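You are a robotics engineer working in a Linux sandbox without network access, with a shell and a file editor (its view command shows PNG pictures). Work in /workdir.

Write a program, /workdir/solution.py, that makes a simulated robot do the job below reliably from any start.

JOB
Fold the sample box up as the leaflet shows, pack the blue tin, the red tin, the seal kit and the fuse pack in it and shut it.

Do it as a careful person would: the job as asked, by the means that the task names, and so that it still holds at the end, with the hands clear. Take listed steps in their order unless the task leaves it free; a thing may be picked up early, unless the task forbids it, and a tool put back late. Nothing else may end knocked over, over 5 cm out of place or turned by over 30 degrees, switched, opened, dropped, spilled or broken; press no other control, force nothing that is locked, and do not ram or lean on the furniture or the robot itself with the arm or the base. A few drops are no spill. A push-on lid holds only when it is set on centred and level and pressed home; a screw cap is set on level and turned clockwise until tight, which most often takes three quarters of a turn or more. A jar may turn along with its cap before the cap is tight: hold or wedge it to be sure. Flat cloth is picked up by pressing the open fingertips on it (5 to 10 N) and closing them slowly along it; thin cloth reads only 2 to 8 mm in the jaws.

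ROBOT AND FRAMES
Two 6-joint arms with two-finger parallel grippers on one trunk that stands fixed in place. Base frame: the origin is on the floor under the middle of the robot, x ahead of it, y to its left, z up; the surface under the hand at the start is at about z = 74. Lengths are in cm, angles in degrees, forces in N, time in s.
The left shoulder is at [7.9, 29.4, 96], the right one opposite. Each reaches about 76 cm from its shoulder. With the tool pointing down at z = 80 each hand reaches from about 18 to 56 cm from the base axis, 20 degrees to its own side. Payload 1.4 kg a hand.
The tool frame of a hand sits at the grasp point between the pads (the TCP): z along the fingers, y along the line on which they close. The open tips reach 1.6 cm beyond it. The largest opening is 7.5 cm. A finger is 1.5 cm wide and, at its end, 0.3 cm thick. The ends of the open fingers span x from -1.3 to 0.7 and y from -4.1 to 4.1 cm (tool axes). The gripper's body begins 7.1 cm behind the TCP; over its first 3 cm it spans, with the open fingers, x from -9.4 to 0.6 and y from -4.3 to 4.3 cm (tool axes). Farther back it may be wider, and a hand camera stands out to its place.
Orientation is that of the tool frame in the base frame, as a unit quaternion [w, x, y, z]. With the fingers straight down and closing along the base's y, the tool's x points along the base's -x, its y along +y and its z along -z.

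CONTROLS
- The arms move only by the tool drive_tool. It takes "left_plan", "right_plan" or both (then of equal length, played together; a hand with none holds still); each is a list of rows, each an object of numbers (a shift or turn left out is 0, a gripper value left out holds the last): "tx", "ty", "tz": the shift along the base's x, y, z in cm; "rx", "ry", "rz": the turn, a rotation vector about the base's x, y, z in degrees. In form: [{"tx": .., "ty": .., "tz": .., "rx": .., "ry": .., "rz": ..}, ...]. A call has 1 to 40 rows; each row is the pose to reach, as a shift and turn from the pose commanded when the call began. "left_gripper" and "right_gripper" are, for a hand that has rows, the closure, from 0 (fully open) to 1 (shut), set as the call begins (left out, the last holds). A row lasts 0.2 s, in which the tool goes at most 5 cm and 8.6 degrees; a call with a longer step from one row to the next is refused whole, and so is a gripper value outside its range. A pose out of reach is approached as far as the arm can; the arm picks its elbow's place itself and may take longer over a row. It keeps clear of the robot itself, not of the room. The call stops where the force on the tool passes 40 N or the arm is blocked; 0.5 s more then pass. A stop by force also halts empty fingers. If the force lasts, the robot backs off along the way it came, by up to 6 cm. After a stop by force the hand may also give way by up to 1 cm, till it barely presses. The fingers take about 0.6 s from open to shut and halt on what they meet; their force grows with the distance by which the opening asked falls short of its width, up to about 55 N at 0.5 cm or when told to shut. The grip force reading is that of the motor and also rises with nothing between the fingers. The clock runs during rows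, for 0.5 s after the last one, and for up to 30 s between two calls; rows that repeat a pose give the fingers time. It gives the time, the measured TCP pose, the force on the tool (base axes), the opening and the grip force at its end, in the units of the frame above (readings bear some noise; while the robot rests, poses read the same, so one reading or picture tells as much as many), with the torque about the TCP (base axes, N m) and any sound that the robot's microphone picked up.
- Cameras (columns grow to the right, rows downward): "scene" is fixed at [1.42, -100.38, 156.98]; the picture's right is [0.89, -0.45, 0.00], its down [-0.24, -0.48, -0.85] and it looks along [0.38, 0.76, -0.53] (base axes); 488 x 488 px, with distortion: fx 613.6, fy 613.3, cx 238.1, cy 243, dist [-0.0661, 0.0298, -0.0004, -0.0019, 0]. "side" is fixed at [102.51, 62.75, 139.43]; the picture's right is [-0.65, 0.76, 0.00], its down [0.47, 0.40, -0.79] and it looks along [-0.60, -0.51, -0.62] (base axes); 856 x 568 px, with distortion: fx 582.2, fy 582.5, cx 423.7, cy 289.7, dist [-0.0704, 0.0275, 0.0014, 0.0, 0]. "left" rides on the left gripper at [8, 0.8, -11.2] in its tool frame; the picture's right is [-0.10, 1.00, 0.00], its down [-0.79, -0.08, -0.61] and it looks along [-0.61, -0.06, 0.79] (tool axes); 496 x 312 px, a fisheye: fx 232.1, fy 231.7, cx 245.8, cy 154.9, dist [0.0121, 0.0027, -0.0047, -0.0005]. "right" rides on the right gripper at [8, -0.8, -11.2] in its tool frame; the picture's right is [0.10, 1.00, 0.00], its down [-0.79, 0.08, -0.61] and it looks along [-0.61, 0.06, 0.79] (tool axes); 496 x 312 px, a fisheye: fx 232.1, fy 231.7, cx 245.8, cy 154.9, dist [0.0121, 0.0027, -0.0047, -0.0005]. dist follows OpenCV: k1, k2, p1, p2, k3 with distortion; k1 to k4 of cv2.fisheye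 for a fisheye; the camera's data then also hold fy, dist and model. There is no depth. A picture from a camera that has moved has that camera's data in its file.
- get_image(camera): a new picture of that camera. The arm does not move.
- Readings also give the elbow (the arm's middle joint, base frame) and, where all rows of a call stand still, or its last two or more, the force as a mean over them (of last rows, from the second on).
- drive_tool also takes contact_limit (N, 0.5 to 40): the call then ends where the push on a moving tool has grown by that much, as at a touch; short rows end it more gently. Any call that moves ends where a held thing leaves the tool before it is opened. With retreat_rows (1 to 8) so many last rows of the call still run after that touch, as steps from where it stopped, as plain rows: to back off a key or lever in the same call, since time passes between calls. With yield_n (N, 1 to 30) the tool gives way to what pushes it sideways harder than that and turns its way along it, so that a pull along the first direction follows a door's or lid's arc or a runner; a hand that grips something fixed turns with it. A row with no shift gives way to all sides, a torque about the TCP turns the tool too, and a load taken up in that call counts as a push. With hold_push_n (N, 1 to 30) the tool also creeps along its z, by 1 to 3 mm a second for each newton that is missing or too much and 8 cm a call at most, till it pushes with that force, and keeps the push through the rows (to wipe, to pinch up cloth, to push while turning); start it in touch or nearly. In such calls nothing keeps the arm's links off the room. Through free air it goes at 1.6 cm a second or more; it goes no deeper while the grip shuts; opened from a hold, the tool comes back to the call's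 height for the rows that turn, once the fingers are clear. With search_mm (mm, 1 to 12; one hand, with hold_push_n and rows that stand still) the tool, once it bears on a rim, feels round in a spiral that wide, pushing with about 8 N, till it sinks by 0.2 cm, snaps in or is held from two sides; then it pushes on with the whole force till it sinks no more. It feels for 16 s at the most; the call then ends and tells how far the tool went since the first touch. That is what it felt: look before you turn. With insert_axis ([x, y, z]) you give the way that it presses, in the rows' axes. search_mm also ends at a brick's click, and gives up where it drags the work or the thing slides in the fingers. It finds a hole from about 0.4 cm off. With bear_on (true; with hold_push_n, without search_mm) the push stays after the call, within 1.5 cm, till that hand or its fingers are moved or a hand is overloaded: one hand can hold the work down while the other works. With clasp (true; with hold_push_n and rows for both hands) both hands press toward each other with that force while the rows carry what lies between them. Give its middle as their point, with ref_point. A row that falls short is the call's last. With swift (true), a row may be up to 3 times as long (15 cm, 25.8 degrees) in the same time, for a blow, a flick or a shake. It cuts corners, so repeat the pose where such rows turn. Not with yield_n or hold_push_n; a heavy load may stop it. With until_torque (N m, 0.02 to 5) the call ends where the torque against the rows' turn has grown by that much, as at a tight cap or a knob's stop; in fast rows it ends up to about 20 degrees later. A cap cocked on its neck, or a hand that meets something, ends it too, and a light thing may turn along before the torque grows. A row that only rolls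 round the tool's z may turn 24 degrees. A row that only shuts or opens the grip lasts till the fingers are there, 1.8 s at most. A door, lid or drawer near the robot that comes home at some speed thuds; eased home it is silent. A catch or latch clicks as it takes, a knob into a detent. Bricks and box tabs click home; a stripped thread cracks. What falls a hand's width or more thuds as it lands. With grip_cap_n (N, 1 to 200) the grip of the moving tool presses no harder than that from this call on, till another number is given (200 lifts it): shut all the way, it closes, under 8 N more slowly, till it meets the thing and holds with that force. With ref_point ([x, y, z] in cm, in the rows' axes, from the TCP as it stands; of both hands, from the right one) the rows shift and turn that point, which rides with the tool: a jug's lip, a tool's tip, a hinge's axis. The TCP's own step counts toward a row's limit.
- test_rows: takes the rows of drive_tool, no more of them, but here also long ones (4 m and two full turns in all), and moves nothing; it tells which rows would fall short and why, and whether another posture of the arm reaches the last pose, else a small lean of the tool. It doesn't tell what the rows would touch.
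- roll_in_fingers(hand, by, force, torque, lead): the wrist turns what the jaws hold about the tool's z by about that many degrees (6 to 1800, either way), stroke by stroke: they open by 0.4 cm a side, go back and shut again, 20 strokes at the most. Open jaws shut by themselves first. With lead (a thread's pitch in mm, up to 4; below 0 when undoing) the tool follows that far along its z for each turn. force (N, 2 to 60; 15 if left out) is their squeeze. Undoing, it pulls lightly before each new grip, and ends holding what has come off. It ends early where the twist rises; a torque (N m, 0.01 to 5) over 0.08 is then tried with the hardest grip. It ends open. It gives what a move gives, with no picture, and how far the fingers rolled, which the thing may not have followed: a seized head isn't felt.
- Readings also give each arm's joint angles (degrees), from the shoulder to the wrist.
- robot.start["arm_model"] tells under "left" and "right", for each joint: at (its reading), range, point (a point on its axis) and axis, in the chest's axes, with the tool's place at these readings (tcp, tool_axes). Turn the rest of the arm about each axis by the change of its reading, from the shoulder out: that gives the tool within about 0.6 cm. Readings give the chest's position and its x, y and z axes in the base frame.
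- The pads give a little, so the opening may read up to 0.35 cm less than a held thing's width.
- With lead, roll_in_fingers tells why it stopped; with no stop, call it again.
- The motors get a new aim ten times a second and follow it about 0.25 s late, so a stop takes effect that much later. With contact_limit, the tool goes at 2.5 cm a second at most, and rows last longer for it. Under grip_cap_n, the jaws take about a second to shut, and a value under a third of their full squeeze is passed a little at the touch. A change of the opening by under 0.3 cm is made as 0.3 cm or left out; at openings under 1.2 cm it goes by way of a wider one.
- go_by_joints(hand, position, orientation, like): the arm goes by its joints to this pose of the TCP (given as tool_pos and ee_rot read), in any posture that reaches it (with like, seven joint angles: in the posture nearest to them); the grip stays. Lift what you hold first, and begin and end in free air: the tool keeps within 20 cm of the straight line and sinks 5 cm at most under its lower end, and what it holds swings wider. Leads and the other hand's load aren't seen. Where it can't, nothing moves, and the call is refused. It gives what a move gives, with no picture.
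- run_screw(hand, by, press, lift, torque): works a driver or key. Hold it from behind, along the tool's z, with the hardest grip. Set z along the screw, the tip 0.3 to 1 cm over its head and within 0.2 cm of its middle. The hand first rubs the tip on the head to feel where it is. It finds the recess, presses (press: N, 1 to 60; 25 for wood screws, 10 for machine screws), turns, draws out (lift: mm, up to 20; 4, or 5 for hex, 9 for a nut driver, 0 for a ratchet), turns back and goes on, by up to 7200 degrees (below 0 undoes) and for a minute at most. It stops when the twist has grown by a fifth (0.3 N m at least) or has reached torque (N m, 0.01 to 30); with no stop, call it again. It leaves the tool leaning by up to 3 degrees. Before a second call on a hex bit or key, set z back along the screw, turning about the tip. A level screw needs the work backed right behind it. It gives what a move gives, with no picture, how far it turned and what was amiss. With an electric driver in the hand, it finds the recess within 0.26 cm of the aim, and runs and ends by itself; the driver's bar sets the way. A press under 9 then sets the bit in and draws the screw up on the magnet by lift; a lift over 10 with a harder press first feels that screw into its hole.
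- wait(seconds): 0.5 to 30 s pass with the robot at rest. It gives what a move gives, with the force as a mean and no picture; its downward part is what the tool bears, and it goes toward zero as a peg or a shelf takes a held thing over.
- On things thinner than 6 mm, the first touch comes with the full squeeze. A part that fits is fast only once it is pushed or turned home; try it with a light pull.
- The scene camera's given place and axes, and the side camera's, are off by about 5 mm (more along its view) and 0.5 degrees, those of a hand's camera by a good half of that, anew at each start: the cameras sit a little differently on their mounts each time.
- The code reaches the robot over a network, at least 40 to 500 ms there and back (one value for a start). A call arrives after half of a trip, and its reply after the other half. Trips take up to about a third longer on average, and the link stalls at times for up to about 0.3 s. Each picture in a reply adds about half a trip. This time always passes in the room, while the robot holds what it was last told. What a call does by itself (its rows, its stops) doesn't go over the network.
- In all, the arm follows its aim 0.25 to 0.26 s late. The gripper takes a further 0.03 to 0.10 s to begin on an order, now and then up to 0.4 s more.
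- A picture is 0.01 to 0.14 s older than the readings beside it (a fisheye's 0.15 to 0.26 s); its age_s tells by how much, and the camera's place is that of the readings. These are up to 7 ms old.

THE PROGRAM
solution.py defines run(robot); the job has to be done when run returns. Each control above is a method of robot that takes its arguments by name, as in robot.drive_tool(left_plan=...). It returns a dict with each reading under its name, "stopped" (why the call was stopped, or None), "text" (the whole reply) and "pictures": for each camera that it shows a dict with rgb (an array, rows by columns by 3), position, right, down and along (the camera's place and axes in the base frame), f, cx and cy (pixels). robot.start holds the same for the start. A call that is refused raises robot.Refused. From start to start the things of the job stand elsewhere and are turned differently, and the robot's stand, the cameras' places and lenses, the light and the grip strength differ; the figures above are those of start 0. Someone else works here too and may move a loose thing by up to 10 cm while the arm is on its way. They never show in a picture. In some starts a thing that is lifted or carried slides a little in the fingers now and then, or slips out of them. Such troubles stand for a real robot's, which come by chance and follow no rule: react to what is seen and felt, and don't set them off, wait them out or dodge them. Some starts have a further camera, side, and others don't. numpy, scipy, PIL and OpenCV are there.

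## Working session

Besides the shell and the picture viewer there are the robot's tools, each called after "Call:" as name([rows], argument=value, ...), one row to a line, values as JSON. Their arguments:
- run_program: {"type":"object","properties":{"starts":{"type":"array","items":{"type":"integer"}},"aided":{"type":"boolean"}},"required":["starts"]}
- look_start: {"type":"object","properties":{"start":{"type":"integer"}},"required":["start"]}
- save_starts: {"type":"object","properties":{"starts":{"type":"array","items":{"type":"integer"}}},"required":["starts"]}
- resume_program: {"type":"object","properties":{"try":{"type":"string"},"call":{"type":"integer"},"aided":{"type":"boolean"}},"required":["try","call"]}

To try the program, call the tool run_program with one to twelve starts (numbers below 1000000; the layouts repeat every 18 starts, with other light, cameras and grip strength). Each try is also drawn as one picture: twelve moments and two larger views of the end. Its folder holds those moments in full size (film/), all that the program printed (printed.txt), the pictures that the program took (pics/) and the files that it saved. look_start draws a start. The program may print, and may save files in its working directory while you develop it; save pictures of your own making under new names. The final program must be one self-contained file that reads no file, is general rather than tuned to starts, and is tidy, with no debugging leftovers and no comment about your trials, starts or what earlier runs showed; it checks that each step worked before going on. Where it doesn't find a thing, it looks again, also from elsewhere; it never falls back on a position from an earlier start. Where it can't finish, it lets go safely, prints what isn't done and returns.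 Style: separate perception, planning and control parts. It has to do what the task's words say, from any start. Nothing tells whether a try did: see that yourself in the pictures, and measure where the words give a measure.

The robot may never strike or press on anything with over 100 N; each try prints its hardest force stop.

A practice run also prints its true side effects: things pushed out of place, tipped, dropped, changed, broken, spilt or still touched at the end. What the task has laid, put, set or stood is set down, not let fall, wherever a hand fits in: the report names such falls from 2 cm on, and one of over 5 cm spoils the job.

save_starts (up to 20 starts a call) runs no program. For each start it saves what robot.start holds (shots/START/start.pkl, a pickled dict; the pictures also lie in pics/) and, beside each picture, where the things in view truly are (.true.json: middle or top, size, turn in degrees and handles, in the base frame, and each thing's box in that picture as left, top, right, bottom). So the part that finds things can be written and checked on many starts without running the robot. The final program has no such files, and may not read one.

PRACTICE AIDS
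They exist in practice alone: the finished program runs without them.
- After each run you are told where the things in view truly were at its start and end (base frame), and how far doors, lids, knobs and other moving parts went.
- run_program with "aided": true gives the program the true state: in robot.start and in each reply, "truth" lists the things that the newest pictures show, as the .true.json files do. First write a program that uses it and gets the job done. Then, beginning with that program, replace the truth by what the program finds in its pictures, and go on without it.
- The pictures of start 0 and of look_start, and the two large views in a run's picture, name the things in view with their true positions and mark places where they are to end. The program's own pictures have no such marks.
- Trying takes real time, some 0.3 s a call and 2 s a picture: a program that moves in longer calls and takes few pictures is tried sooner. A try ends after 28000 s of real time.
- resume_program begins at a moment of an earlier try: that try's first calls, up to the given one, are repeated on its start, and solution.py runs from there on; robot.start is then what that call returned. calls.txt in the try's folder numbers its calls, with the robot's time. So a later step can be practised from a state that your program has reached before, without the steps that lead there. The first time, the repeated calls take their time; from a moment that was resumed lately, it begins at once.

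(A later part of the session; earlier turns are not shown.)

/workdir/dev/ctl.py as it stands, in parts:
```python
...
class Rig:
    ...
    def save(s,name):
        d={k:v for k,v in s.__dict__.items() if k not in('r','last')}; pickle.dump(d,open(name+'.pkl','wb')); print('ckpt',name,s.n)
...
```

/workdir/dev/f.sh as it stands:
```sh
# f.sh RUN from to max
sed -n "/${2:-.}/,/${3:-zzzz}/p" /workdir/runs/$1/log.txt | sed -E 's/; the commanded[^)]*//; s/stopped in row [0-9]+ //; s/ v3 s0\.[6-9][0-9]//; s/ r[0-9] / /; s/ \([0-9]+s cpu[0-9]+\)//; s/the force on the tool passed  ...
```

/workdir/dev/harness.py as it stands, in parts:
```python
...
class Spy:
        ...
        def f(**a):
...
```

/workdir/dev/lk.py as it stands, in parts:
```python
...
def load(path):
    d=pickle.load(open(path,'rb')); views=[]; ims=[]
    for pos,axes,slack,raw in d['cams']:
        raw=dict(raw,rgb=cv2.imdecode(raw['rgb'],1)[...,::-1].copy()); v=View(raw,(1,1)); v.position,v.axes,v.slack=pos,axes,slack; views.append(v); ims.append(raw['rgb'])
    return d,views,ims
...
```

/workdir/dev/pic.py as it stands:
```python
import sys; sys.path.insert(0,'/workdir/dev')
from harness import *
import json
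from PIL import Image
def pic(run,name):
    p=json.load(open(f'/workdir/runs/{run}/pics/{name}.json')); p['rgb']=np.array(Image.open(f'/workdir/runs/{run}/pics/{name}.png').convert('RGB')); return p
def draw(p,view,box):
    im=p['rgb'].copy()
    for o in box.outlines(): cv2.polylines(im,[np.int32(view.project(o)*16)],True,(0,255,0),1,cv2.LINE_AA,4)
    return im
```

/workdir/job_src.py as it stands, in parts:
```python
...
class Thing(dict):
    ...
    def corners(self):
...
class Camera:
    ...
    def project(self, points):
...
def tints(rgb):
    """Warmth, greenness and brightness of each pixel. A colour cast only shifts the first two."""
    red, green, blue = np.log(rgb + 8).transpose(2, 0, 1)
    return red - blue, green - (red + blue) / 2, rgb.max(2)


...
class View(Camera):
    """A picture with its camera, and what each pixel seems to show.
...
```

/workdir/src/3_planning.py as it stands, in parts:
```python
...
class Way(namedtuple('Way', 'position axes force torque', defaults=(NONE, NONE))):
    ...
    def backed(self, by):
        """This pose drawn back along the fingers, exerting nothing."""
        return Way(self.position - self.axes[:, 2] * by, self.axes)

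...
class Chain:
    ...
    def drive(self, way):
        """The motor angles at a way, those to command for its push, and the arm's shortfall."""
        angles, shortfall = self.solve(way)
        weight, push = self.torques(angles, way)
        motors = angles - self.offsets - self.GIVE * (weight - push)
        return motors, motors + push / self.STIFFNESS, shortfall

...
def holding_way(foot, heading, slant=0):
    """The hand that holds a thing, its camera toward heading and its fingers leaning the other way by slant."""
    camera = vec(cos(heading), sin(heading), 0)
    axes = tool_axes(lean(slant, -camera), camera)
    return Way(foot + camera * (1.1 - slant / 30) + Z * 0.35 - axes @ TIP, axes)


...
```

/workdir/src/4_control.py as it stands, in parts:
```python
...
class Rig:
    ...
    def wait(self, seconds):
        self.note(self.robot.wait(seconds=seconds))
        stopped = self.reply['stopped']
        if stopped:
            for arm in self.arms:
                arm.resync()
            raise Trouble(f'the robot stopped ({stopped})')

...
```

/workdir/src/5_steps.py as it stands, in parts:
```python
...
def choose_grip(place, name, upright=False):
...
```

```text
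truly, at the start (base frame, cm): sample box middle [42.4, 0.7, 74.1], turned -5.0 degrees; blue tin middle [68.7, -15.9, 74.9], turned 107.0 degrees; sample box inside top [42.4, 0.8, 74.3], turned -5.0 degrees; red tin middle [44.1, -25.5, 74.9], turned -96.0 degrees; seal kit middle [46.2, 52.8, 74.9], turned -21.0 degrees; fuse pack middle [30.4, 45.5, 74.9], turned -162.0 degrees; sample box left lid wing middle [33.2, 24.5, 74.1], turned to 0.0 degrees (shut 90.0, open 0.0); sample box left back ear middle [31.3, 13.2, 74.1], turned to 0.0 degrees (shut 90.0, open 0.0); sample box lid middle [44.2, 23.3, 74.1], turned to 0.0 degrees (shut 90.0, open 0.0); sample box back wall middle [43.3, 12.3, 74.1], turned to -0.0 degrees (shut 90.0, open 0.0); sample box lid flap middle [45.1, 33.9, 74.1], turned to 0.0 degrees (shut 90.0, open 0.0); sample box left side middle [30.3, 1.7, 74.1], turned to 0.0 degrees (shut 90.0, open 0.0); sample box right lid wing middle [55.3, 22.7, 74.1], turned to 0.0 degrees (shut 90.0, open 0.0); sample box right back ear middle [55.4, 11.2, 74.1], turned to 0.0 degrees (shut 90.0, open 0.0); sample box inner wall middle [41.0, -16.4, 74.1], turned to 0.0 degrees (shut 90.0, open 0.0); sample box wall top middle [41.2, -13.7, 74.1], turned to -0.0 degrees (shut 90.0, open 0.0)
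truly, at the end (base frame, cm): sample box middle [37.7, -4.7, 74.1], turned 2.0 degrees; sample box wall top middle [38.1, -13.6, 79.1], turned to 83.4 degrees (shut 90.0, open 0.0); sample box front wall middle [38.1, -13.9, 76.6], turned to 89.5 degrees (shut 90.0, open 0.0); sample box inner wall middle [38.1, -13.2, 76.7], turned to 95.7 degrees (shut 90.0, open 0.0); sample box lid flap middle [38.1, -12.8, 76.4], turned to 85.1 degrees (shut 90.0, open 0.0); sample box left side middle [28.1, -5.1, 76.6], turned to 89.6 degrees (shut 90.0, open 0.0); sample box left lid wing middle [28.4, -4.7, 76.8], turned to 87.9 degrees (shut 90.0, open 0.0); sample box lid middle [37.7, -4.0, 78.7], turned to 94.6 degrees (shut 90.0, open 0.0); sample box back wall middle [37.4, 4.5, 76.6], turned to 87.6 degrees (shut 90.0, open 0.0); sample box right side middle [47.4, -4.3, 76.6], turned to 89.6 degrees (shut 90.0, open 0.0); sample box right lid wing middle [46.9, -3.9, 76.8], turned to 90.2 degrees (shut 90.0, open 0.0)
truly, parts that move: sample box left lid wing turns from 90 (shut) to 0 (open) degrees: 0 at the start, 0 to 151.4 on the way, 87.9 at the end; sample box left back ear turns from 90 (shut) to 0 (open) degrees: 0 at the start, -36.5 to 160 on the way, 89.7 at the end; sample box lid turns from 90 (shut) to 0 (open) degrees: 0 at the start, -1.4 to 94.6 on the way, 94.6 at the end; sample box back wall turns from 90 (shut) to 0 (open) degrees: -0 at the start, -3 to 90.5 on the way, 87.6 at the end; sample box lid flap turns from 90 (shut) to 0 (open) degrees: 0 at the start, -24.1 to 115.6 on the way, 85.1 at the end; sample box left side turns from 90 (shut) to 0 (open) degrees: 0 at the start, 0 to 148.7 on the way, 89.6 at the end; sample box right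 lid wing turns from 90 (shut) to 0 (open) degrees: 0 at the start, 0 to 157.2 on the way, 90.2 at the end; sample box right back ear turns from 90 (shut) to 0 (open) degrees: 0 at the start, -34.1 to 159.4 on the way, 89.7 at the end

start 52: the program ran to its end; ended at 931 s after 644 calls; force stops 2, the hardest at 40 N; side effects: none; picture: runs/141_start52/film.png
truly, at the start (base frame, cm): sample box middle [41.0, -14.6, 74.1], turned 1.0 degrees; blue tin middle [43.6, -42.5, 74.9], turned 35.0 degrees; sample box inside top [41.0, -14.4, 74.3], turned 1.0 degrees; red tin middle [46.3, -52.4, 74.9], turned -19.0 degrees; seal kit middle [61.9, 33.5, 74.9], turned -126.0 degrees; fuse pack middle [29.4, 23.5, 74.9], turned 168.0 degrees; sample box left lid wing middle [29.6, 8.4, 74.1], turned to 0.0 degrees (shut 90.0, open 0.0); sample box wall top middle [41.1, -29.0, 74.1], turned to -0.0 degrees (shut 90.0, open 0.0); sample box front wall middle [41.1, -26.2, 74.1], turned to -0.0 degrees (shut 90.0, open 0.0); sample box inner wall middle [41.1, -31.7, 74.1], turned to 0.0 degrees (shut 90.0, open 0.0); sample box left back ear middle [28.7, -3.1, 74.1], turned to 0.0 degrees (shut 90.0, open 0.0); sample box left front ear middle [29.0, -26.4, 74.1], turned to -0.0 degrees (shut 90.0, open 0.0); sample box lid middle [40.7, 8.2, 74.1], turned to 0.0 degrees (shut 90.0, open 0.0); sample box back wall middle [40.8, -2.9, 74.1], turned to -0.0 degrees (shut 90.0, open 0.0); sample box left side middle [28.8, -14.7, 74.1], turned to 0.0 degrees (shut 90.0, open 0.0); sample box right front ear middle [53.2, -26.2, 74.1], turned to -0.0 degrees (shut 90.0, open 0.0)
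truly, at the end (base frame, cm): sample box middle [39.5, -5.0, 74.1], turned 3.0 degrees; blue tin middle [43.8, -8.5, 75.2], turned -95.0 degrees; sample box inside top [39.5, -4.8, 74.3], turned 3.0 degrees; red tin middle [35.5, -8.9, 75.2], turned -151.0 degrees; seal kit middle [61.9, 33.5, 74.9], turned -126.0 degrees; fuse pack middle [30.2, 41.1, 74.9], turned -148.0 degrees; sample box lid flap middle [38.3, 21.5, 89.8], turned to 54.9 degrees (shut 90.0, open 0.0); sample box lid middle [38.6, 15.0, 82.3], turned to 8.3 degrees (shut 90.0, open 0.0); sample box left lid wing middle [29.3, 13.6, 83.9], turned to 86.4 degrees (shut 90.0, open 0.0); sample box right lid wing middle [47.8, 14.5, 83.9], turned to 90.9 degrees (shut 90.0, open 0.0); sample box wall top middle [39.9, -13.8, 79.1], turned to 80.5 degrees (shut 90.0, open 0.0); sample box left front ear middle [33.1, -14.1, 76.7], turned to 89.6 degrees (shut 90.0, open 0.0); sample box front wall middle [39.9, -14.1, 76.6], turned to 89.5 degrees (shut 90.0, open 0.0); sample box inner wall middle [39.9, -13.4, 76.8], turned to 98.6 degrees (shut 90.0, open 0.0); sample box back wall middle [39.0, 6.3, 75.4], turned to 31.5 degrees (shut 90.0, open 0.0); sample box left side middle [29.8, -5.4, 76.6], turned to 88.8 degrees (shut 90.0, open 0.0)
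truly, parts that move: sample box left lid wing turns from 90 (shut) to 0 (open) degrees: 0 at the start, 0 to 150.3 on the way, 86.4 at the end; sample box wall top turns from 90 (shut) to 0 (open) degrees: -0 at the start, -0.1 to 98.3 on the way, 80.5 at the end; sample box front wall turns from 90 (shut) to 0 (open) degrees: -0 at the start, -2.5 to 90.6 on the way, 89.5 at the end; sample box inner wall turns from 90 (shut) to 0 (open) degrees: 0 at the start, 0 to 109.8 on the way, 98.6 at the end; sample box left back ear turns from 90 (shut) to 0 (open) degrees: 0 at the start, -32.4 to 160.7 on the way, 83.3 at the end; sample box left front ear turns from 90 (shut) to 0 (open) degrees: -0 at the start, -32.4 to 160.7 on the way, 89.6 at the end; sample box lid turns from 90 (shut) to 0 (open) degrees: 0 at the start, -1.3 to 26 on the way, 8.3 at the end; sample box back wall turns from 90 (shut) to 0 (open) degrees: -0 at the start, -1.8 to 90.5 on the way, 31.5 at the end
pack the seal kit: the seal kit cannot be taken
pack the seal kit: the seal kit cannot be taken
pack the seal kit: the seal kit cannot be taken
pack the seal kit: a move was cut short (stopped in row 2 (left hand): the force on the tool passed its limit at 40 N (the readings are from after the stop); the commanded pose is now the measured one)
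FAIL pack the seal kit

start 53: the program ran to its end; ended at 1201 s after 674 calls; force stops 0; side effects: none; picture: runs/141_start53/film.png
truly, at the start (base frame, cm): sample box middle [37.8, 4.7, 74.1], turned -17.0 degrees; blue tin middle [31.9, -29.3, 74.9], turned -54.0 degrees; sample box inside top [37.9, 4.8, 74.3], turned -17.0 degrees; red tin middle [45.4, -19.9, 74.9], turned -76.0 degrees; seal kit middle [47.6, 48.2, 74.9], turned -134.0 degrees; fuse pack middle [31.6, 47.6, 74.9], turned -176.0 degrees; sample box left back ear middle [29.7, 19.3, 74.1], turned to 0.0 degrees (shut 90.0, open 0.0); sample box left front ear middle [22.8, -3.0, 74.1], turned to -0.0 degrees (shut 90.0, open 0.0); sample box front wall middle [34.4, -6.4, 74.1], turned to -0.0 degrees (shut 90.0, open 0.0); sample box wall top middle [33.6, -9.1, 74.1], turned to -0.0 degrees (shut 90.0, open 0.0); sample box inner wall middle [32.8, -11.7, 74.1], turned to 0.0 degrees (shut 90.0, open 0.0); sample box left lid wing middle [34.0, 30.0, 74.1], turned to 0.0 degrees (shut 90.0, open 0.0); sample box back wall middle [41.2, 15.8, 74.1], turned to -0.0 degrees (shut 90.0, open 0.0); sample box lid middle [44.5, 26.4, 74.1], turned to 0.0 degrees (shut 90.0, open 0.0); sample box left side middle [26.2, 8.2, 74.1], turned to 0.0 degrees (shut 90.0, open 0.0); sample box right front ear middle [46.0, -10.1, 74.1], turned to -0.0 degrees (shut 90.0, open 0.0)
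truly, at the end (base frame, cm): sample box middle [38.8, -5.6, 74.1], turned 3.0 degrees; blue tin middle [43.5, -9.6, 75.2], turned 144.0 degrees; sample box inside top [38.8, -5.4, 74.3], turned 3.0 degrees; red tin middle [35.0, -9.8, 75.2], turned 107.0 degrees; seal kit middle [43.0, -0.8, 75.2], turned 94.0 degrees; fuse pack middle [34.3, -1.1, 75.2], turned 94.0 degrees; sample box wall top middle [39.3, -14.4, 79.1], turned to 80.8 degrees (shut 90.0, open 0.0); sample box front wall middle [39.4, -14.7, 76.6], turned to 89.5 degrees (shut 90.0, open 0.0); sample box inner wall middle [39.3, -14.0, 76.7], turned to 98.3 degrees (shut 90.0, open 0.0); sample box lid flap middle [39.3, -13.6, 76.4], turned to 85.1 degrees (shut 90.0, open 0.0); sample box left side middle [29.2, -6.1, 76.6], turned to 89.6 degrees (shut 90.0, open 0.0); sample box left lid wing middle [29.5, -5.7, 76.8], turned to 88.0 degrees (shut 90.0, open 0.0); sample box lid middle [38.8, -4.9, 78.7], turned to 94.6 degrees (shut 90.0, open 0.0); sample box back wall middle [38.3, 3.7, 76.6], turned to 87.6 degrees (shut 90.0, open 0.0); sample box left back ear middle [31.4, 2.9, 76.6], turned to 89.7 degrees (shut 90.0, open 0.0); sample box right side middle [48.5, -5.0, 76.6], turned to 89.6 degrees (shut 90.0, open 0.0)
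truly, parts that move: sample box left back ear turns from 90 (shut) to 0 (open) degrees: 0 at the start, -46.7 to 160.1 on the way, 89.7 at the end; sample box left front ear turns from 90 (shut) to 0 (open) degrees: -0 at the start, -46.7 to 160.1 on the way, 89.6 at the end; sample box front wall turns from 90 (shut) to 0 (open) degrees: -0 at the start, -1 to 90.6 on the way, 89.5 at the end; sample box wall top turns from 90 (shut) to 0 (open) degrees: -0 at the start, -0.1 to 98.4 on the way, 80.8 at the end; sample box inner wall turns from 90 (shut) to 0 (open) degrees: 0 at the start, 0 to 109.7 on the way, 98.3 at the end; sample box left lid wing turns from 90 (shut) to 0 (open) degrees: 0 at the start, 0 to 153.3 on the way, 88 at the end; sample box back wall turns from 90 (shut) to 0 (open) degrees: -0 at the start, -3 to 90.5 on the way, 87.6 at the end; sample box lid turns from 90 (shut) to 0 (open) degrees: 0 at the start, -1.3 to 94.6 on the way, 94.6 at the end
```

```bash
cd /workdir; sh dev/f.sh 141_start46 "== ck14" zzz 40 150; echo; sh dev/f.sh 141_start52 "== ck16" zzz 24 150; grep -A1 "== ck2 " runs/141_start52/log.txt | tail -1
```

```text
== ck14 n589 t841 bend the flap (38.6,-4.7,3) f90 t81 i98 back 28 lid 7 flap 56 fs 89 ffe 90 fbe 82 fw 90 ns 89 nfe 90 nbe 83 nw 89
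 close True blue tin [39.9 -37.1] e[0.4 1.7] 0
 pick blue tin ('right', 75, 0, 5.38)
 look 600 v1 s0.68 e(0.4,0.6,0) at(38.6,-4.7,3)
 set blue tin [42.7 -8.8] e[0.3 -0 ] 0
 close True blue tin [42.6 -9.4] e[0.4 0.6] 0
== ck15 n609 t875 pack the blue tin (38.6,-4.7,3) f90 t81 i98 back 28 lid 7 flap 56 fs 89 ffe 90 fbe 82 fw 90 ns 89 nfe 90 nbe 83 nw 89
 close True red tin [50 -29.7] e[0.4 1.2] 0
 pick red tin ('right', 81, 0, 5.41)
 set red tin [34.2 -9.1] e[0.5 -0.1] 0
 close True red tin [34.3 -9.4] e[0.4 0.2] 0
== ck16 n629 t910 pack the red tin (38.6,-4.7,3) f90 t81 i98 back 28 lid 7 flap 56 fs 89 ffe 90 fbe 82 fw 90 ns 89 nfe 90 nbe 83 nw 89
 close True seal kit [36.9 56.4] e[-0.5 0.2] 0
 pick seal kit ('left', 165, 0, 4.49)
 set seal kit [42.5 -0.8] e[0.1 0.2] 0
 close True seal kit [42.6 -1.1] e[0 0.5] 0
== ck17 n648 t946 pack the seal kit (38.6,-4.7,3) f90 t81 i98 back 28 lid 7 flap 56 fs 89 ffe 90 fbe 82 fw 90 ns 89 nfe 90 nbe 83 nw 89
 close True fuse pack [27.6 46.8] e[-0.4 0.1] 0
 pick fuse pack ('left', 126, 0, 3.93)
 set fuse pack [33.9 -0.7] e[0.2 0.1] 2
 close True fuse pack [33.7 -1.2] e[0.4 0.6] 2
== ck18 n668 t982 pack the fuse pack (38.6,-4.7,3) f90 t81 i98 back 28 lid 7 flap 56 fs 89 ffe 90 fbe 82 fw 90 ns 89 nfe 90 nbe 83 nw 89
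 look 673 e(0.8,1.8,0) at(38.6,-4.7,3) back 19/28 lid 17/7
 look 686 v4 s0.64 e(0.8,1.3,1) at(38.6,-4.7,3) back 38/28 lid 34/32
== ck19 n686 t1009 crease the lid (38.6,-4.7,3) f90 t81 i98 back 28 lid 32 flap 56 fs 89 ffe 90 fbe 85 fw 90 ns 89 nfe 90 nbe 85 nw 88
 look 711 e(0.2,0.8,0) at(38.6,-5.7,4) back 86/89 lid 91/88
== ck20 n715 t1062 shut the lid (38.6,-5.7,4) f90 t81 i98 back 89 lid 88 flap 92 fs 89 ffe 90 fbe 90 fw 90 ns 89 nfe 90 nbe 90 nw 88

== ck16 n565 t830 pack the red tin (39.5,-5.0,3) f90 t80 i99 back 32 lid 8 flap 55 fs 89 ffe 90 fbe 83 fw 91 ns 89 nfe 90 nbe 83 nw 86
 pick seal kit None
 anchor 569 left 0.8s [-1 0.1 -1.7] 
 close False seal kit [67.1 37.7] e[-5.2 -4.2] -3
 anchor 573 left 0.9s [-0.4 0.1 -0.8] 
 close False seal kit [59.7 33.8] e[2.2 -0.3] -3
 close True seal kit [61.2 34.7] e[0.7 -1.2] -2
 close False seal kit [57.7 33.2] e[4.2 0.3] 0
 close False seal kit [59.9 34.4] e[2 -0.9] 0
PRINT 582 pack the seal kit: the seal kit cannot be taken (39.5,-5.0,3) f90 t80 i99 back 32 lid 8 flap 55 fs 89 ffe 90 fbe 83 fw 91 ns 89 nfe 90 nbe 8
 left l [19 35.8 6.5] d[0.1 0.2 0.3] F[4 0 0] g7.46 x 40
 look 586 v1 s0.71 e(1.8,0.3,-0) at(39.5,-5.0,3)
 pick seal kit None
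 close False seal kit [62.8 35.4] e[-0.9 -1.9] -3
 close False seal kit [57.4 32.9] e[4.5 0.6] -3
 close False seal kit [60.1 34.6] e[1.8 -1.1] 0
 close False seal kit [65.9 37 ] e[-4 -3.5] -6
 anchor 601 left 0.9s [-0.4 0.2 -1.5] 
 close False seal kit [60.3 33.9] e[1.6 -0.4] -2
PRINT 602 pack the seal kit: the seal kit cannot be taken (39.5,-5.0,3) f90 t80 i99 back 32 lid 8 flap 55 fs 89 ffe 90 fbe 83 fw 91 ns 89 nfe 90 nbe 8
 left l [26 37.9 3.4] d[-0.6 0.4 -1.5] F[-15 2 1] g7.46 x 40
 pick seal kit None
 anchor 610 left 1.1s [-0.8 0.1 -1.5] stopped (left hand): FORCE 40 N 
 close False seal kit [66.8 37.9] e[-4.9 -4.4] -2
 ['blue tin [42.3 -42.7] e[1.3 0.2] 0', 'red tin [45.6 -52.7] e[0.7 0.3] 0', 'seal kit [60.2 34.4] e[1.7 -0.9] 0', 'fuse pack [27.4 24.3] e[2 -0.8] 0'] edge 20.5
```

```bash
cd /workdir; ls runs/141_start52/pics | grep -E "^5[6-9]" | grep png | tr '\n' ' '; cat > /tmp/t.py <<'E'
import sys; sys.path.insert(0,'/workdir/dev')
from pic import *
run='141_start52'
place,n,truth=pickle.load(open(f'/workdir/runs/{run}/ck16.pkl','rb'))
th=place.things['seal kit']; arm=place.arms[1]
print(th.foot,th['yaw'],arm.chain.offsets,arm.mount)
g=choose_grip(place,'seal kit'); print(g[2:]); w=holding_way(th.foot,g.heading,g.slant)
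print(arm.chain.drive(w),arm.chain.drive(w.backed(6)))
ns=[f[:-4] for f in sorted(os.listdir(f'runs/{run}/pics')) if f.endswith('left.png') and 566<int(f[:3])<584]
print(ns)
ims=[pic(run,n)['rgb'] for n in ns[:4]]
Image.fromarray(np.vstack([np.hstack(ims[:2]),np.hstack(ims[2:4])])).save('/tmp/w/a.png')
E
python3 /tmp/t.py; grep " calib" runs/141_start52/log.txt
```

```text
560_right.png 563_right.png 565_right.png 574_right.png 580_right.png 587_right.png 594_right.png [60.2 34.4 74. ] 54.0 [-0.9  0.2 -0.2  4.5  0.4  2.7] [ 0.4  0.3 -0.7  0.2  0.1  0.1]
(234.0, 14, 4.6, 7.5)
(array([ -3.6,  77.1,  27.4,  60.4, 100.2,  45.9]), array([ -3.6,  77.1,  27.4,  60.4, 100.2,  45.9]), 0) (array([ -2.5,  70.1,  28.2,  66.9, 100.4,  47.1]), array([ -2.5,  70.1,  28.2,  66.9, 100.4,  47.1]), 0)
[]
 calib [[0.6 -1.2 0.9 1.4 1.9 0.3]Traceback (most recent call last):
  File "/tmp/t.py", line 12, in <module>
    Image.fromarray(np.vstack([np.hstack(ims[:2]),np.hstack(ims[2:4])])).save('/tmp/w/a.png')
                               ~~~~~~~~~^^^^^^^^^
    return _nx.concatenate(arrs, 1, dtype=dtype, casting=casting)
           ~~~~~~~~~~~~~~~^^^^^^^^^^^^^^^^^^^^^^^^^^^^^^^^^^^^^^^
ValueError: need at least one array to concatenate
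```

View /tmp/w/a.png

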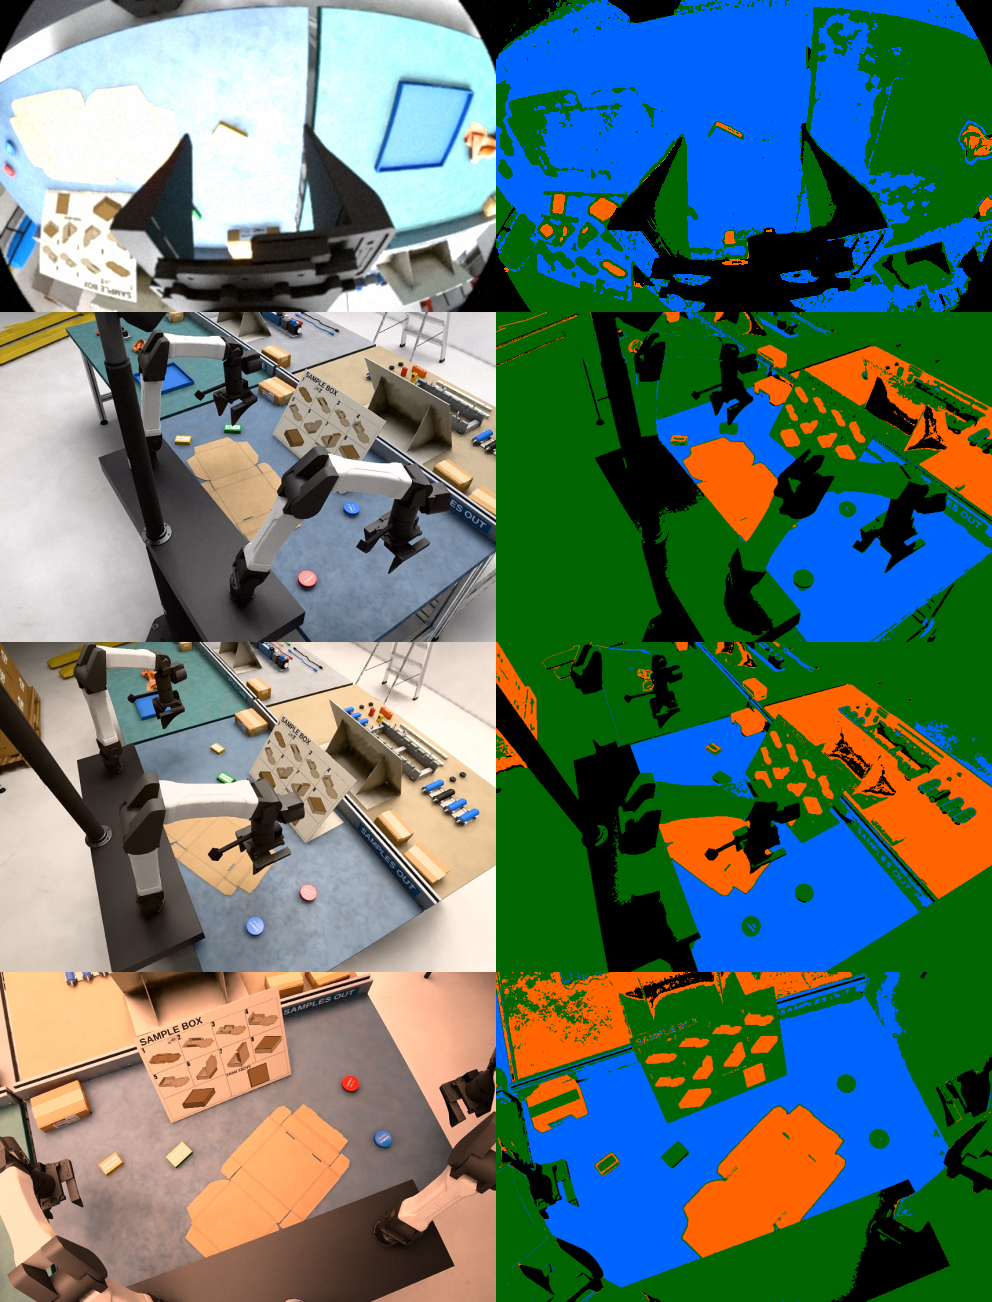

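```bash
cd /workdir; ls runs/141_start52/pics | grep png | sort -n | tail -32 | tr '\n' ' '; sed -n 566,584p runs/141_start52/calls.txt | tr '\n' ';'; cat runs/141_start52/pics/574_right.json | head -c 700
```

```text
550_scene.png 560_right.png 563_right.png 565_right.png 574_right.png 580_right.png 587_right.png 594_right.png 601_right.png 609_left.png 613_left.png 616_left.png 619_left.png 621_left.png 625_right.png 629_left.png 632_left.png 635_left.png 638_left.png 642_left.png 646_right.png 651_left.png 654_left.png 658_left.png 661_left.png 664_left.png 668_right.png 674_left.png 682_scene.png 683_side.png 684_left.png 685_right.png 566 830.4 s test_rows;567 835.0 s drive_tool;568 837.5 s drive_tool;569 838.3 s go_by_joints;570 838.4 s get_image;571 839.3 s test_rows;572 841.9 s drive_tool;573 842.8 s go_by_joints;574 842.9 s get_image;575 843.3 s test_rows;576 845.9 s drive_tool;577 846.0 s get_image;578 846.5 s test_rows;579 848.9 s drive_tool;580 849.0 s get_image;581 850.7 s drive_tool;582 850.9 s get_image;583 851.3 s test_rows;584 855.9 s drive_tool;{"position": [44.76, -16.55, 93.93], "right": [-0.9891, -0.1456, -0.0234], "down": [-0.1257, 0.7497, 0.6497], "along": [-0.077, 0.6456, -0.7598], "f": 232.1, "cx": 245.8, "cy": 154.9, "fy": 231.7, "dist": [0.0121, 0.0027, -0.0047, -0.0005], "model": "fisheye", "age_s": 0.26}
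```

```bash
cd /workdir; cat > /tmp/t.py <<'E'
import sys; sys.path.insert(0,'/workdir/dev')
from pic import *
run='141_start52'
place,n,truth=pickle.load(open(f'/workdir/runs/{run}/ck16.pkl','rb'))
th=place.things['seal kit']; arm=place.arms[1]
ims=[]
T=th.but(x=61.9,y=33.5)
for n in ['609_left','613_left','616_left','619_left']:
    p=pic(run,n); p['table']=place.rig.tints['left']; v=View(p,(1,1))
    # tool pose from camera
    print(n,v.position,v.axes[:,2].round(2).tolist())
    im=p['rgb'].copy()
    for c in v.project(T.corners()): cv2.circle(im,tuple(np.int32(c)),1,(255,0,255),-1)
    ims.append(im)
Image.fromarray(np.vstack([np.hstack(ims[:2]),np.hstack(ims[2:4])])).save('/tmp/w/a.png')
E
python3 /tmp/t.py; sh dev/f.sh 141_start52 "== ck16" zzz 44 150 | tail -20
```

```text
609_left [52.3 24.7 89.7] [0.57, 0.56, -0.6]
613_left [57.5 22.3 82.6] [0.63, 0.77, -0.07]
616_left [53.  23.4 91.2] [0.57, 0.6, -0.56]
619_left [53.  22.  88.2] [0.64, 0.68, -0.35]
 pick seal kit None
 anchor 610 left 1.1s [-0.8 0.1 -1.5] stopped (left hand): FORCE 40 N 
 close False seal kit [66.8 37.9] e[-4.9 -4.4] -2
 close False seal kit [57.6 31.9] e[4.3 1.6] -4
 anchor 617 left 0.9s [-0.1 -0.1 -0.3] 
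 close False seal kit [60.1 34.6] e[1.8 -1.1] -2
 close False seal kit [67.7 38 ] e[-5.8 -4.5] -3
 close False seal kit [56.6 29.8] e[5.3 3.7] -14
PRINT 624 pack the seal kit: the seal kit cannot be taken (39.5,-5.0,3) f90 t80 i99 back 32 lid 8 flap 55 fs 89 ffe 90 fbe 83 fw 91 ns 89 nfe 90 nbe 8
 left l [28.2 38.6 4.1] d[0 0.2 -0.4] F[-11 2 1] g7.46 x 40
 anchor 632 left 0.8s [1.8 0.2 -0.1] 
 close False seal kit [62.9 35.4] e[-1 -1.9] -3
 pick seal kit None
 TEXT 635 921.0 ['(left hand): FORCE 40 N 
 anchor 636 right 0.8s [0 0 0] 
 anchor 637 left 0.9s [-0 0 -0.1] 
PRINT 637 pack the seal kit:  ((left hand): FORCE 40 N ) (39.5,-5.0,3) f90 t80 i99 back 32 lid 8 flap 55 fs 89 ffe 90 fbe 83 fw 91 ns 89 nfe 90 nbe 83
 left l [19.5 33.3 4.2] d[-0 0 -0.1] F[-9 0 1] g7.46 x 40
FAIL 16 pack the seal kit n 640 Trouble('gave up') (39.5,-5.0,3) f90 t80 i99 back 32 lid 8 flap 55 fs 89 ffe 90 fbe 83 fw 91 ns 89 nfe 90 nbe 83 nw 86
[]
```

View /tmp/w/a.png

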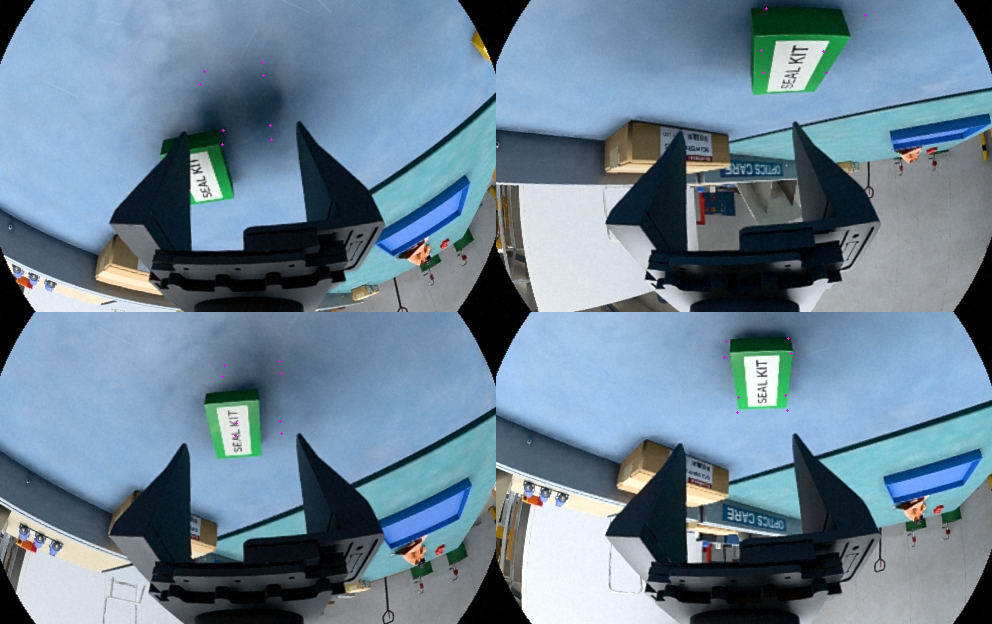

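```bash
cd /workdir; cat > solution.py <<'E'
import numpy as np
np.set_printoptions(precision=1,suppress=True)
def run(robot):
    def show(r): print(r['t'],np.array(r['left_tool_pos']),np.array(r['left_joint angles']),r['left_ft_force'],r['left_ft_torque'],r.get('stopped'))
    show(robot.start)
    for i in range(5): show(robot.get_image(camera='left'))
    for i in range(4): show(robot.wait(seconds=1))
    show(robot.get_image(camera='left'))
    for c in ('scene','side'): robot.get_image(camera=c)
E
```

```text
(no output)
```

Call:
resume_program(try="141_start52", call=568, aided=true)

```text
start 52: the program crashed; ended at 838 s after 1 calls; force stops 0; side effects: none; picture: runs/142_start52/film.png
truly, at the start (base frame, cm): sample box middle [41.0, -14.6, 74.1], turned 1.0 degrees; blue tin middle [43.6, -42.5, 74.9], turned 35.0 degrees; sample box inside top [41.0, -14.4, 74.3], turned 1.0 degrees; red tin middle [46.3, -52.4, 74.9], turned -19.0 degrees; seal kit middle [61.9, 33.5, 74.9], turned -126.0 degrees; fuse pack middle [29.4, 23.5, 74.9], turned 168.0 degrees; sample box left lid wing middle [29.6, 8.4, 74.1], turned to 0.0 degrees (shut 90.0, open 0.0); sample box wall top middle [41.1, -29.0, 74.1], turned to -0.0 degrees (shut 90.0, open 0.0); sample box front wall middle [41.1, -26.2, 74.1], turned to -0.0 degrees (shut 90.0, open 0.0); sample box inner wall middle [41.1, -31.7, 74.1], turned to 0.0 degrees (shut 90.0, open 0.0); sample box left back ear middle [28.7, -3.1, 74.1], turned to 0.0 degrees (shut 90.0, open 0.0); sample box left front ear middle [29.0, -26.4, 74.1], turned to -0.0 degrees (shut 90.0, open 0.0); sample box lid middle [40.7, 8.2, 74.1], turned to 0.0 degrees (shut 90.0, open 0.0); sample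 box back wall middle [40.8, -2.9, 74.1], turned to -0.0 degrees (shut 90.0, open 0.0); sample box left side middle [28.8, -14.7, 74.1], turned to 0.0 degrees (shut 90.0, open 0.0); sample box right front ear middle [53.2, -26.2, 74.1], turned to -0.0 degrees (shut 90.0, open 0.0)
truly, at the end (base frame, cm): sample box middle [39.5, -5.0, 74.1], turned 3.0 degrees; blue tin middle [43.8, -8.5, 75.2], turned -95.0 degrees; sample box inside top [39.5, -4.8, 74.3], turned 3.0 degrees; red tin middle [35.5, -8.9, 75.2], turned -151.0 degrees; seal kit middle [61.9, 33.5, 74.9], turned -126.0 degrees; fuse pack middle [30.2, 41.1, 74.9], turned -148.0 degrees; sample box right lid wing middle [47.8, 14.5, 83.9], turned to 90.9 degrees (shut 90.0, open 0.0); sample box lid flap middle [38.3, 21.5, 89.8], turned to 54.9 degrees (shut 90.0, open 0.0); sample box lid middle [38.6, 15.0, 82.3], turned to 8.3 degrees (shut 90.0, open 0.0); sample box right back ear middle [46.0, 4.5, 76.7], turned to 83.2 degrees (shut 90.0, open 0.0); sample box wall top middle [39.9, -13.8, 79.1], turned to 80.5 degrees (shut 90.0, open 0.0); sample box left front ear middle [33.1, -14.1, 76.7], turned to 89.6 degrees (shut 90.0, open 0.0); delivery notes carton middle [85.5, 41.0, 76.5], turned -86.0 degrees; sample box front wall middle [39.9, -14.1, 76.6], turned to 89.5 degrees (shut 90.0, open 0.0); sample box back wall middle [39.0, 6.3, 75.4], turned to 31.5 degrees (shut 90.0, open 0.0); sample box inner wall middle [39.9, -13.4, 76.8], turned to 98.6 degrees (shut 90.0, open 0.0)
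truly, parts that move: sample box left lid wing turns from 90 (shut) to 0 (open) degrees: 0 at the start, 0 to 150.3 on the way, 86.4 at the end; sample box wall top turns from 90 (shut) to 0 (open) degrees: -0 at the start, -0.1 to 98.3 on the way, 80.5 at the end; sample box front wall turns from 90 (shut) to 0 (open) degrees: -0 at the start, -2.5 to 90.6 on the way, 89.5 at the end; sample box inner wall turns from 90 (shut) to 0 (open) degrees: 0 at the start, 0 to 109.8 on the way, 98.6 at the end; sample box left back ear turns from 90 (shut) to 0 (open) degrees: 0 at the start, -32.4 to 160.7 on the way, 83.3 at the end; sample box left front ear turns from 90 (shut) to 0 (open) degrees: -0 at the start, -32.4 to 160.7 on the way, 89.6 at the end; sample box lid turns from 90 (shut) to 0 (open) degrees: 0 at the start, -1.3 to 26 on the way, 8.3 at the end; sample box back wall turns from 90 (shut) to 0 (open) degrees: -0 at the start, -1.8 to 90.5 on the way, 31.5 at the end
837.5 [61.6 32.3 84.3] [ -2.7  68.7   0.   28.4  66.4 100.   46.7] [-14.8, -0.1, 0.4] [-0.02, -0.04, -0.04] None
Traceback (most recent call last):
  File "solution.py", line 6, in run
    for i in range(5): show(robot.get_image(camera='left'))
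                       ~~~~^^^^^^^^^^^^^^^^^^^^^^^^^^^^^^^^
  File "solution.py", line 4, in show
    def show(r): print(r['t'],np.array(r['left_tool_pos']),np.array(r['left_joint angles']),r['left_ft_force'],r['left_ft_torque'],r.get('stopped'))
                       ~^^^^^
KeyError: 't'
```

```bash
cd /workdir; cat > solution.py <<'E'
import numpy as np
np.set_printoptions(precision=1,suppress=True)
def run(robot):
    def show(r): print(r['t'],np.array(r['left_tool_pos']),np.array(r['left_joint angles']),r['left_ft_force'],r['left_ft_torque'],r.get('stopped'))
    show(robot.start)
    for i in range(5): p=robot.get_image(camera='left')['pictures']['left']; print(p['position'],p['along'],p['age_s'])
    for i in range(6): show(robot.wait(seconds=0.5))
    show(robot.wait(seconds=5))
    robot.get_image(camera='left')
    for c in ('scene','side'): robot.get_image(camera=c)
E
```

```text
(no output)
```

Call:
resume_program(try="141_start52", call=568, aided=false)

```text
start 52: the program ran to its end; ended at 852 s after 15 calls; force stops 0; side effects: none; picture: runs/143_start52/film.png
truly, at the start (base frame, cm): sample box middle [41.0, -14.6, 74.1], turned 1.0 degrees; blue tin middle [43.6, -42.5, 74.9], turned 35.0 degrees; sample box inside top [41.0, -14.4, 74.3], turned 1.0 degrees; red tin middle [46.3, -52.4, 74.9], turned -19.0 degrees; seal kit middle [61.9, 33.5, 74.9], turned -126.0 degrees; fuse pack middle [29.4, 23.5, 74.9], turned 168.0 degrees; sample box left lid wing middle [29.6, 8.4, 74.1], turned to 0.0 degrees (shut 90.0, open 0.0); sample box wall top middle [41.1, -29.0, 74.1], turned to -0.0 degrees (shut 90.0, open 0.0); sample box front wall middle [41.1, -26.2, 74.1], turned to -0.0 degrees (shut 90.0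, open 0.0); sample box inner wall middle [41.1, -31.7, 74.1], turned to 0.0 degrees (shut 90.0, open 0.0); sample box left back ear middle [28.7, -3.1, 74.1], turned to 0.0 degrees (shut 90.0, open 0.0); sample box left front ear middle [29.0, -26.4, 74.1], turned to -0.0 degrees (shut 90.0, open 0.0); sample box lid middle [40.7, 8.2, 74.1], turned to 0.0 degrees (shut 90.0, open 0.0); sample box back wall middle [40.8, -2.9, 74.1], turned to -0.0 degrees (shut 90.0, open 0.0); sample box left side middle [28.8, -14.7, 74.1], turned to 0.0 degrees (shut 90.0, open 0.0); sample box right front ear middle [53.2, -26.2, 74.1], turned to -0.0 degrees (shut 90.0, open 0.0)
truly, at the end (base frame, cm): sample box middle [39.5, -5.0, 74.1], turned 3.0 degrees; blue tin middle [43.8, -8.5, 75.2], turned -95.0 degrees; sample box inside top [39.5, -4.8, 74.3], turned 3.0 degrees; red tin middle [35.5, -8.9, 75.2], turned -151.0 degrees; seal kit middle [61.9, 33.5, 74.9], turned -126.0 degrees; fuse pack middle [30.2, 41.1, 74.9], turned -148.0 degrees; sample box right lid wing middle [47.8, 14.5, 83.9], turned to 90.9 degrees (shut 90.0, open 0.0); sample box lid flap middle [38.3, 21.5, 89.8], turned to 54.9 degrees (shut 90.0, open 0.0); sample box lid middle [38.6, 15.0, 82.3], turned to 8.3 degrees (shut 90.0, open 0.0); delivery notes carton middle [85.5, 41.0, 76.5], turned -86.0 degrees; sample box wall top middle [39.9, -13.8, 79.1], turned to 80.5 degrees (shut 90.0, open 0.0); sample box right back ear middle [46.0, 4.5, 76.7], turned to 83.2 degrees (shut 90.0, open 0.0); sample box front wall middle [39.9, -14.1, 76.6], turned to 89.5 degrees (shut 90.0, open 0.0); sample box back wall middle [39.0, 6.3, 75.4], turned to 31.5 degrees (shut 90.0, open 0.0);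 sample box left lid wing middle [29.3, 13.6, 83.9], turned to 86.4 degrees (shut 90.0, open 0.0); sample box left side middle [29.8, -5.4, 76.6], turned to 88.8 degrees (shut 90.0, open 0.0)
truly, parts that move: sample box left lid wing turns from 90 (shut) to 0 (open) degrees: 0 at the start, 0 to 86.4 on the way, 86.4 at the end; sample box wall top turns from 90 (shut) to 0 (open) degrees: -0 at the start, -0 to 80.5 on the way, 80.5 at the end; sample box front wall turns from 90 (shut) to 0 (open) degrees: -0 at the start, -0 to 89.5 on the way, 89.5 at the end; sample box inner wall turns from 90 (shut) to 0 (open) degrees: 0 at the start, 0 to 0 on the way, 0 at the end; sample box left back ear turns from 90 (shut) to 0 (open) degrees: 0 at the start, 0 to 83.3 on the way, 83.3 at the end; sample box left front ear turns from 90 (shut) to 0 (open) degrees: -0 at the start, -0 to -0 on the way, -0 at the end; sample box lid turns from 90 (shut) to 0 (open) degrees: 0 at the start, 0 to 8.3 on the way, 8.3 at the end; sample box back wall turns from 90 (shut) to 0 (open) degrees: -0 at the start, -0 to 31.5 on the way, 31.5 at the end
837.5 [61.6 32.3 84.3] [ -2.7  68.7   0.   28.4  66.4 100.   46.7] [-14.8, -0.1, 0.4] [-0.02, -0.04, -0.04] None
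[53.3 24.8 92.4] [ 0.6  0.6 -0.5] 0.198
[53.4 24.8 92. ] [ 0.6  0.6 -0.5] 0.202
[53.1 24.7 91.5] [ 0.6  0.6 -0.6] 0.215
[52.9 24.8 91.1] [ 0.6  0.6 -0.6] 0.228
[52.5 24.7 89.6] [ 0.6  0.6 -0.6] 0.198
840.0 [59.7 32.3 80.1] [ -2.7  71.5   0.   31.8  66.3 100.   46.7] [5.3, 0.1, -3.0] [0.0, 0.02, 0.0] None
841.1 [59.7 32.3 80.2] [ -2.7  71.5   0.   31.8  66.3 100.   46.7] [5.8, -0.1, -2.6] [-0.01, 0.1, -0.01] None
842.2 [59.7 32.3 80.2] [ -2.7  71.4   0.   31.7  66.3 100.   46.7] [4.7, 0.2, -2.6] [0.0, 0.02, -0.01] None
843.3 [59.7 32.3 80.2] [ -2.7  71.4   0.   31.7  66.3 100.   46.7] [5.0, 0.7, -2.8] [-0.02, 0.06, 0.04] None
844.4 [59.7 32.3 80.2] [ -2.7  71.4   0.   31.7  66.3 100.   46.7] [5.6, 0.7, -2.7] [-0.01, 0.1, 0.02] None
845.5 [60.2 32.3 81.5] [ -2.7  70.2   0.   31.5  66.  100.   46.8] [4.5, 0.0, -0.4] [-0.05, 0.04, -0.01] None
851.1 [60.3 32.3 81.5] [ -2.7  70.2   0.   31.5  66.  100.   46.8] [4.7, 0.5, -0.6] [-0.02, 0.03, -0.01] None
```

```bash
cd /workdir; for r in runs/128_* runs/139_* runs/141_*; do python3 - $r <<'E'
import sys,re
r=sys.argv[1]; out=[]; step=0; prev=''
for l in open(r+'/log.txt'):
    m=re.match(r'== ck(\d+)',l)
    if m: step=int(m[1])
    m=re.match(r' *anchor (\d+) (\w+) \S+ \[(.*?)\]',l)
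    if m:
        v=list(map(float,m[3].split()))
        if max(map(abs,v))>.35: out.append(f's{step} {m[1]}{m[2][0]} {v}')
if out: print(r[5:],*out[:8])
E
done; grep -h " close " runs/139_*/log.txt runs/141_*/log.txt | grep -v start52 | awk -F'e\\[' '{split($NF,a,"[] ]"); if (a[1]^2+a[2]^2>4) print}' | head -40 | tail -14; sed -n 566,569p runs/141_start52/calls.txt; grep -A1 " calib" runs/141_start52/log.txt
```

```text
128_start33 s3 133r [0.5, 0.2, -0.5]
139_start43 s14 576r [-1.5, -0.3, -1.6]
141_start52 s16 569l [-1.0, 0.1, -1.7] s16 573l [-0.4, 0.1, -0.8] s16 601l [-0.4, 0.2, -1.5] s16 610l [-0.8, 0.1, -1.5] s16 632l [1.8, 0.2, -0.1]
 close False seal kit [59.7 33.8] e[2.2 -0.3] -3
 close False seal kit [57.7 33.2] e[4.2 0.3] 0
 close False seal kit [59.9 34.4] e[2 -0.9] 0
 close False seal kit [62.8 35.4] e[-0.9 -1.9] -3
 close False seal kit [57.4 32.9] e[4.5 0.6] -3
 close False seal kit [60.1 34.6] e[1.8 -1.1] 0
 close False seal kit [65.9 37 ] e[-4 -3.5] -6
 close False seal kit [66.8 37.9] e[-4.9 -4.4] -2
 close False seal kit [57.6 31.9] e[4.3 1.6] -4
 close False seal kit [60.1 34.6] e[1.8 -1.1] -2
 close False seal kit [67.7 38 ] e[-5.8 -4.5] -3
 close False seal kit [56.6 29.8] e[5.3 3.7] -14
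 close False seal kit [62.9 35.4] e[-1 -1.9] -3
 close True red tin [38.4 -40.8] e[1.4 1.5] 0
566 830.4 s test_rows
567 835.0 s drive_tool
568 837.5 s drive_tool
569 838.3 s go_by_joints
 calib [[0.6 -1.2 0.9 1.4 1.9 0.3]
 [-0.9 0.2 -0.2 4.5 0.4 2.7]] [[-0.36, -0.1, 0.05, -0.2, 0.12, -0.04], [0.37, 0.34, -0.66, 0.16, 0.11, 0.13]] misfit 0.90 [5, 5]
```

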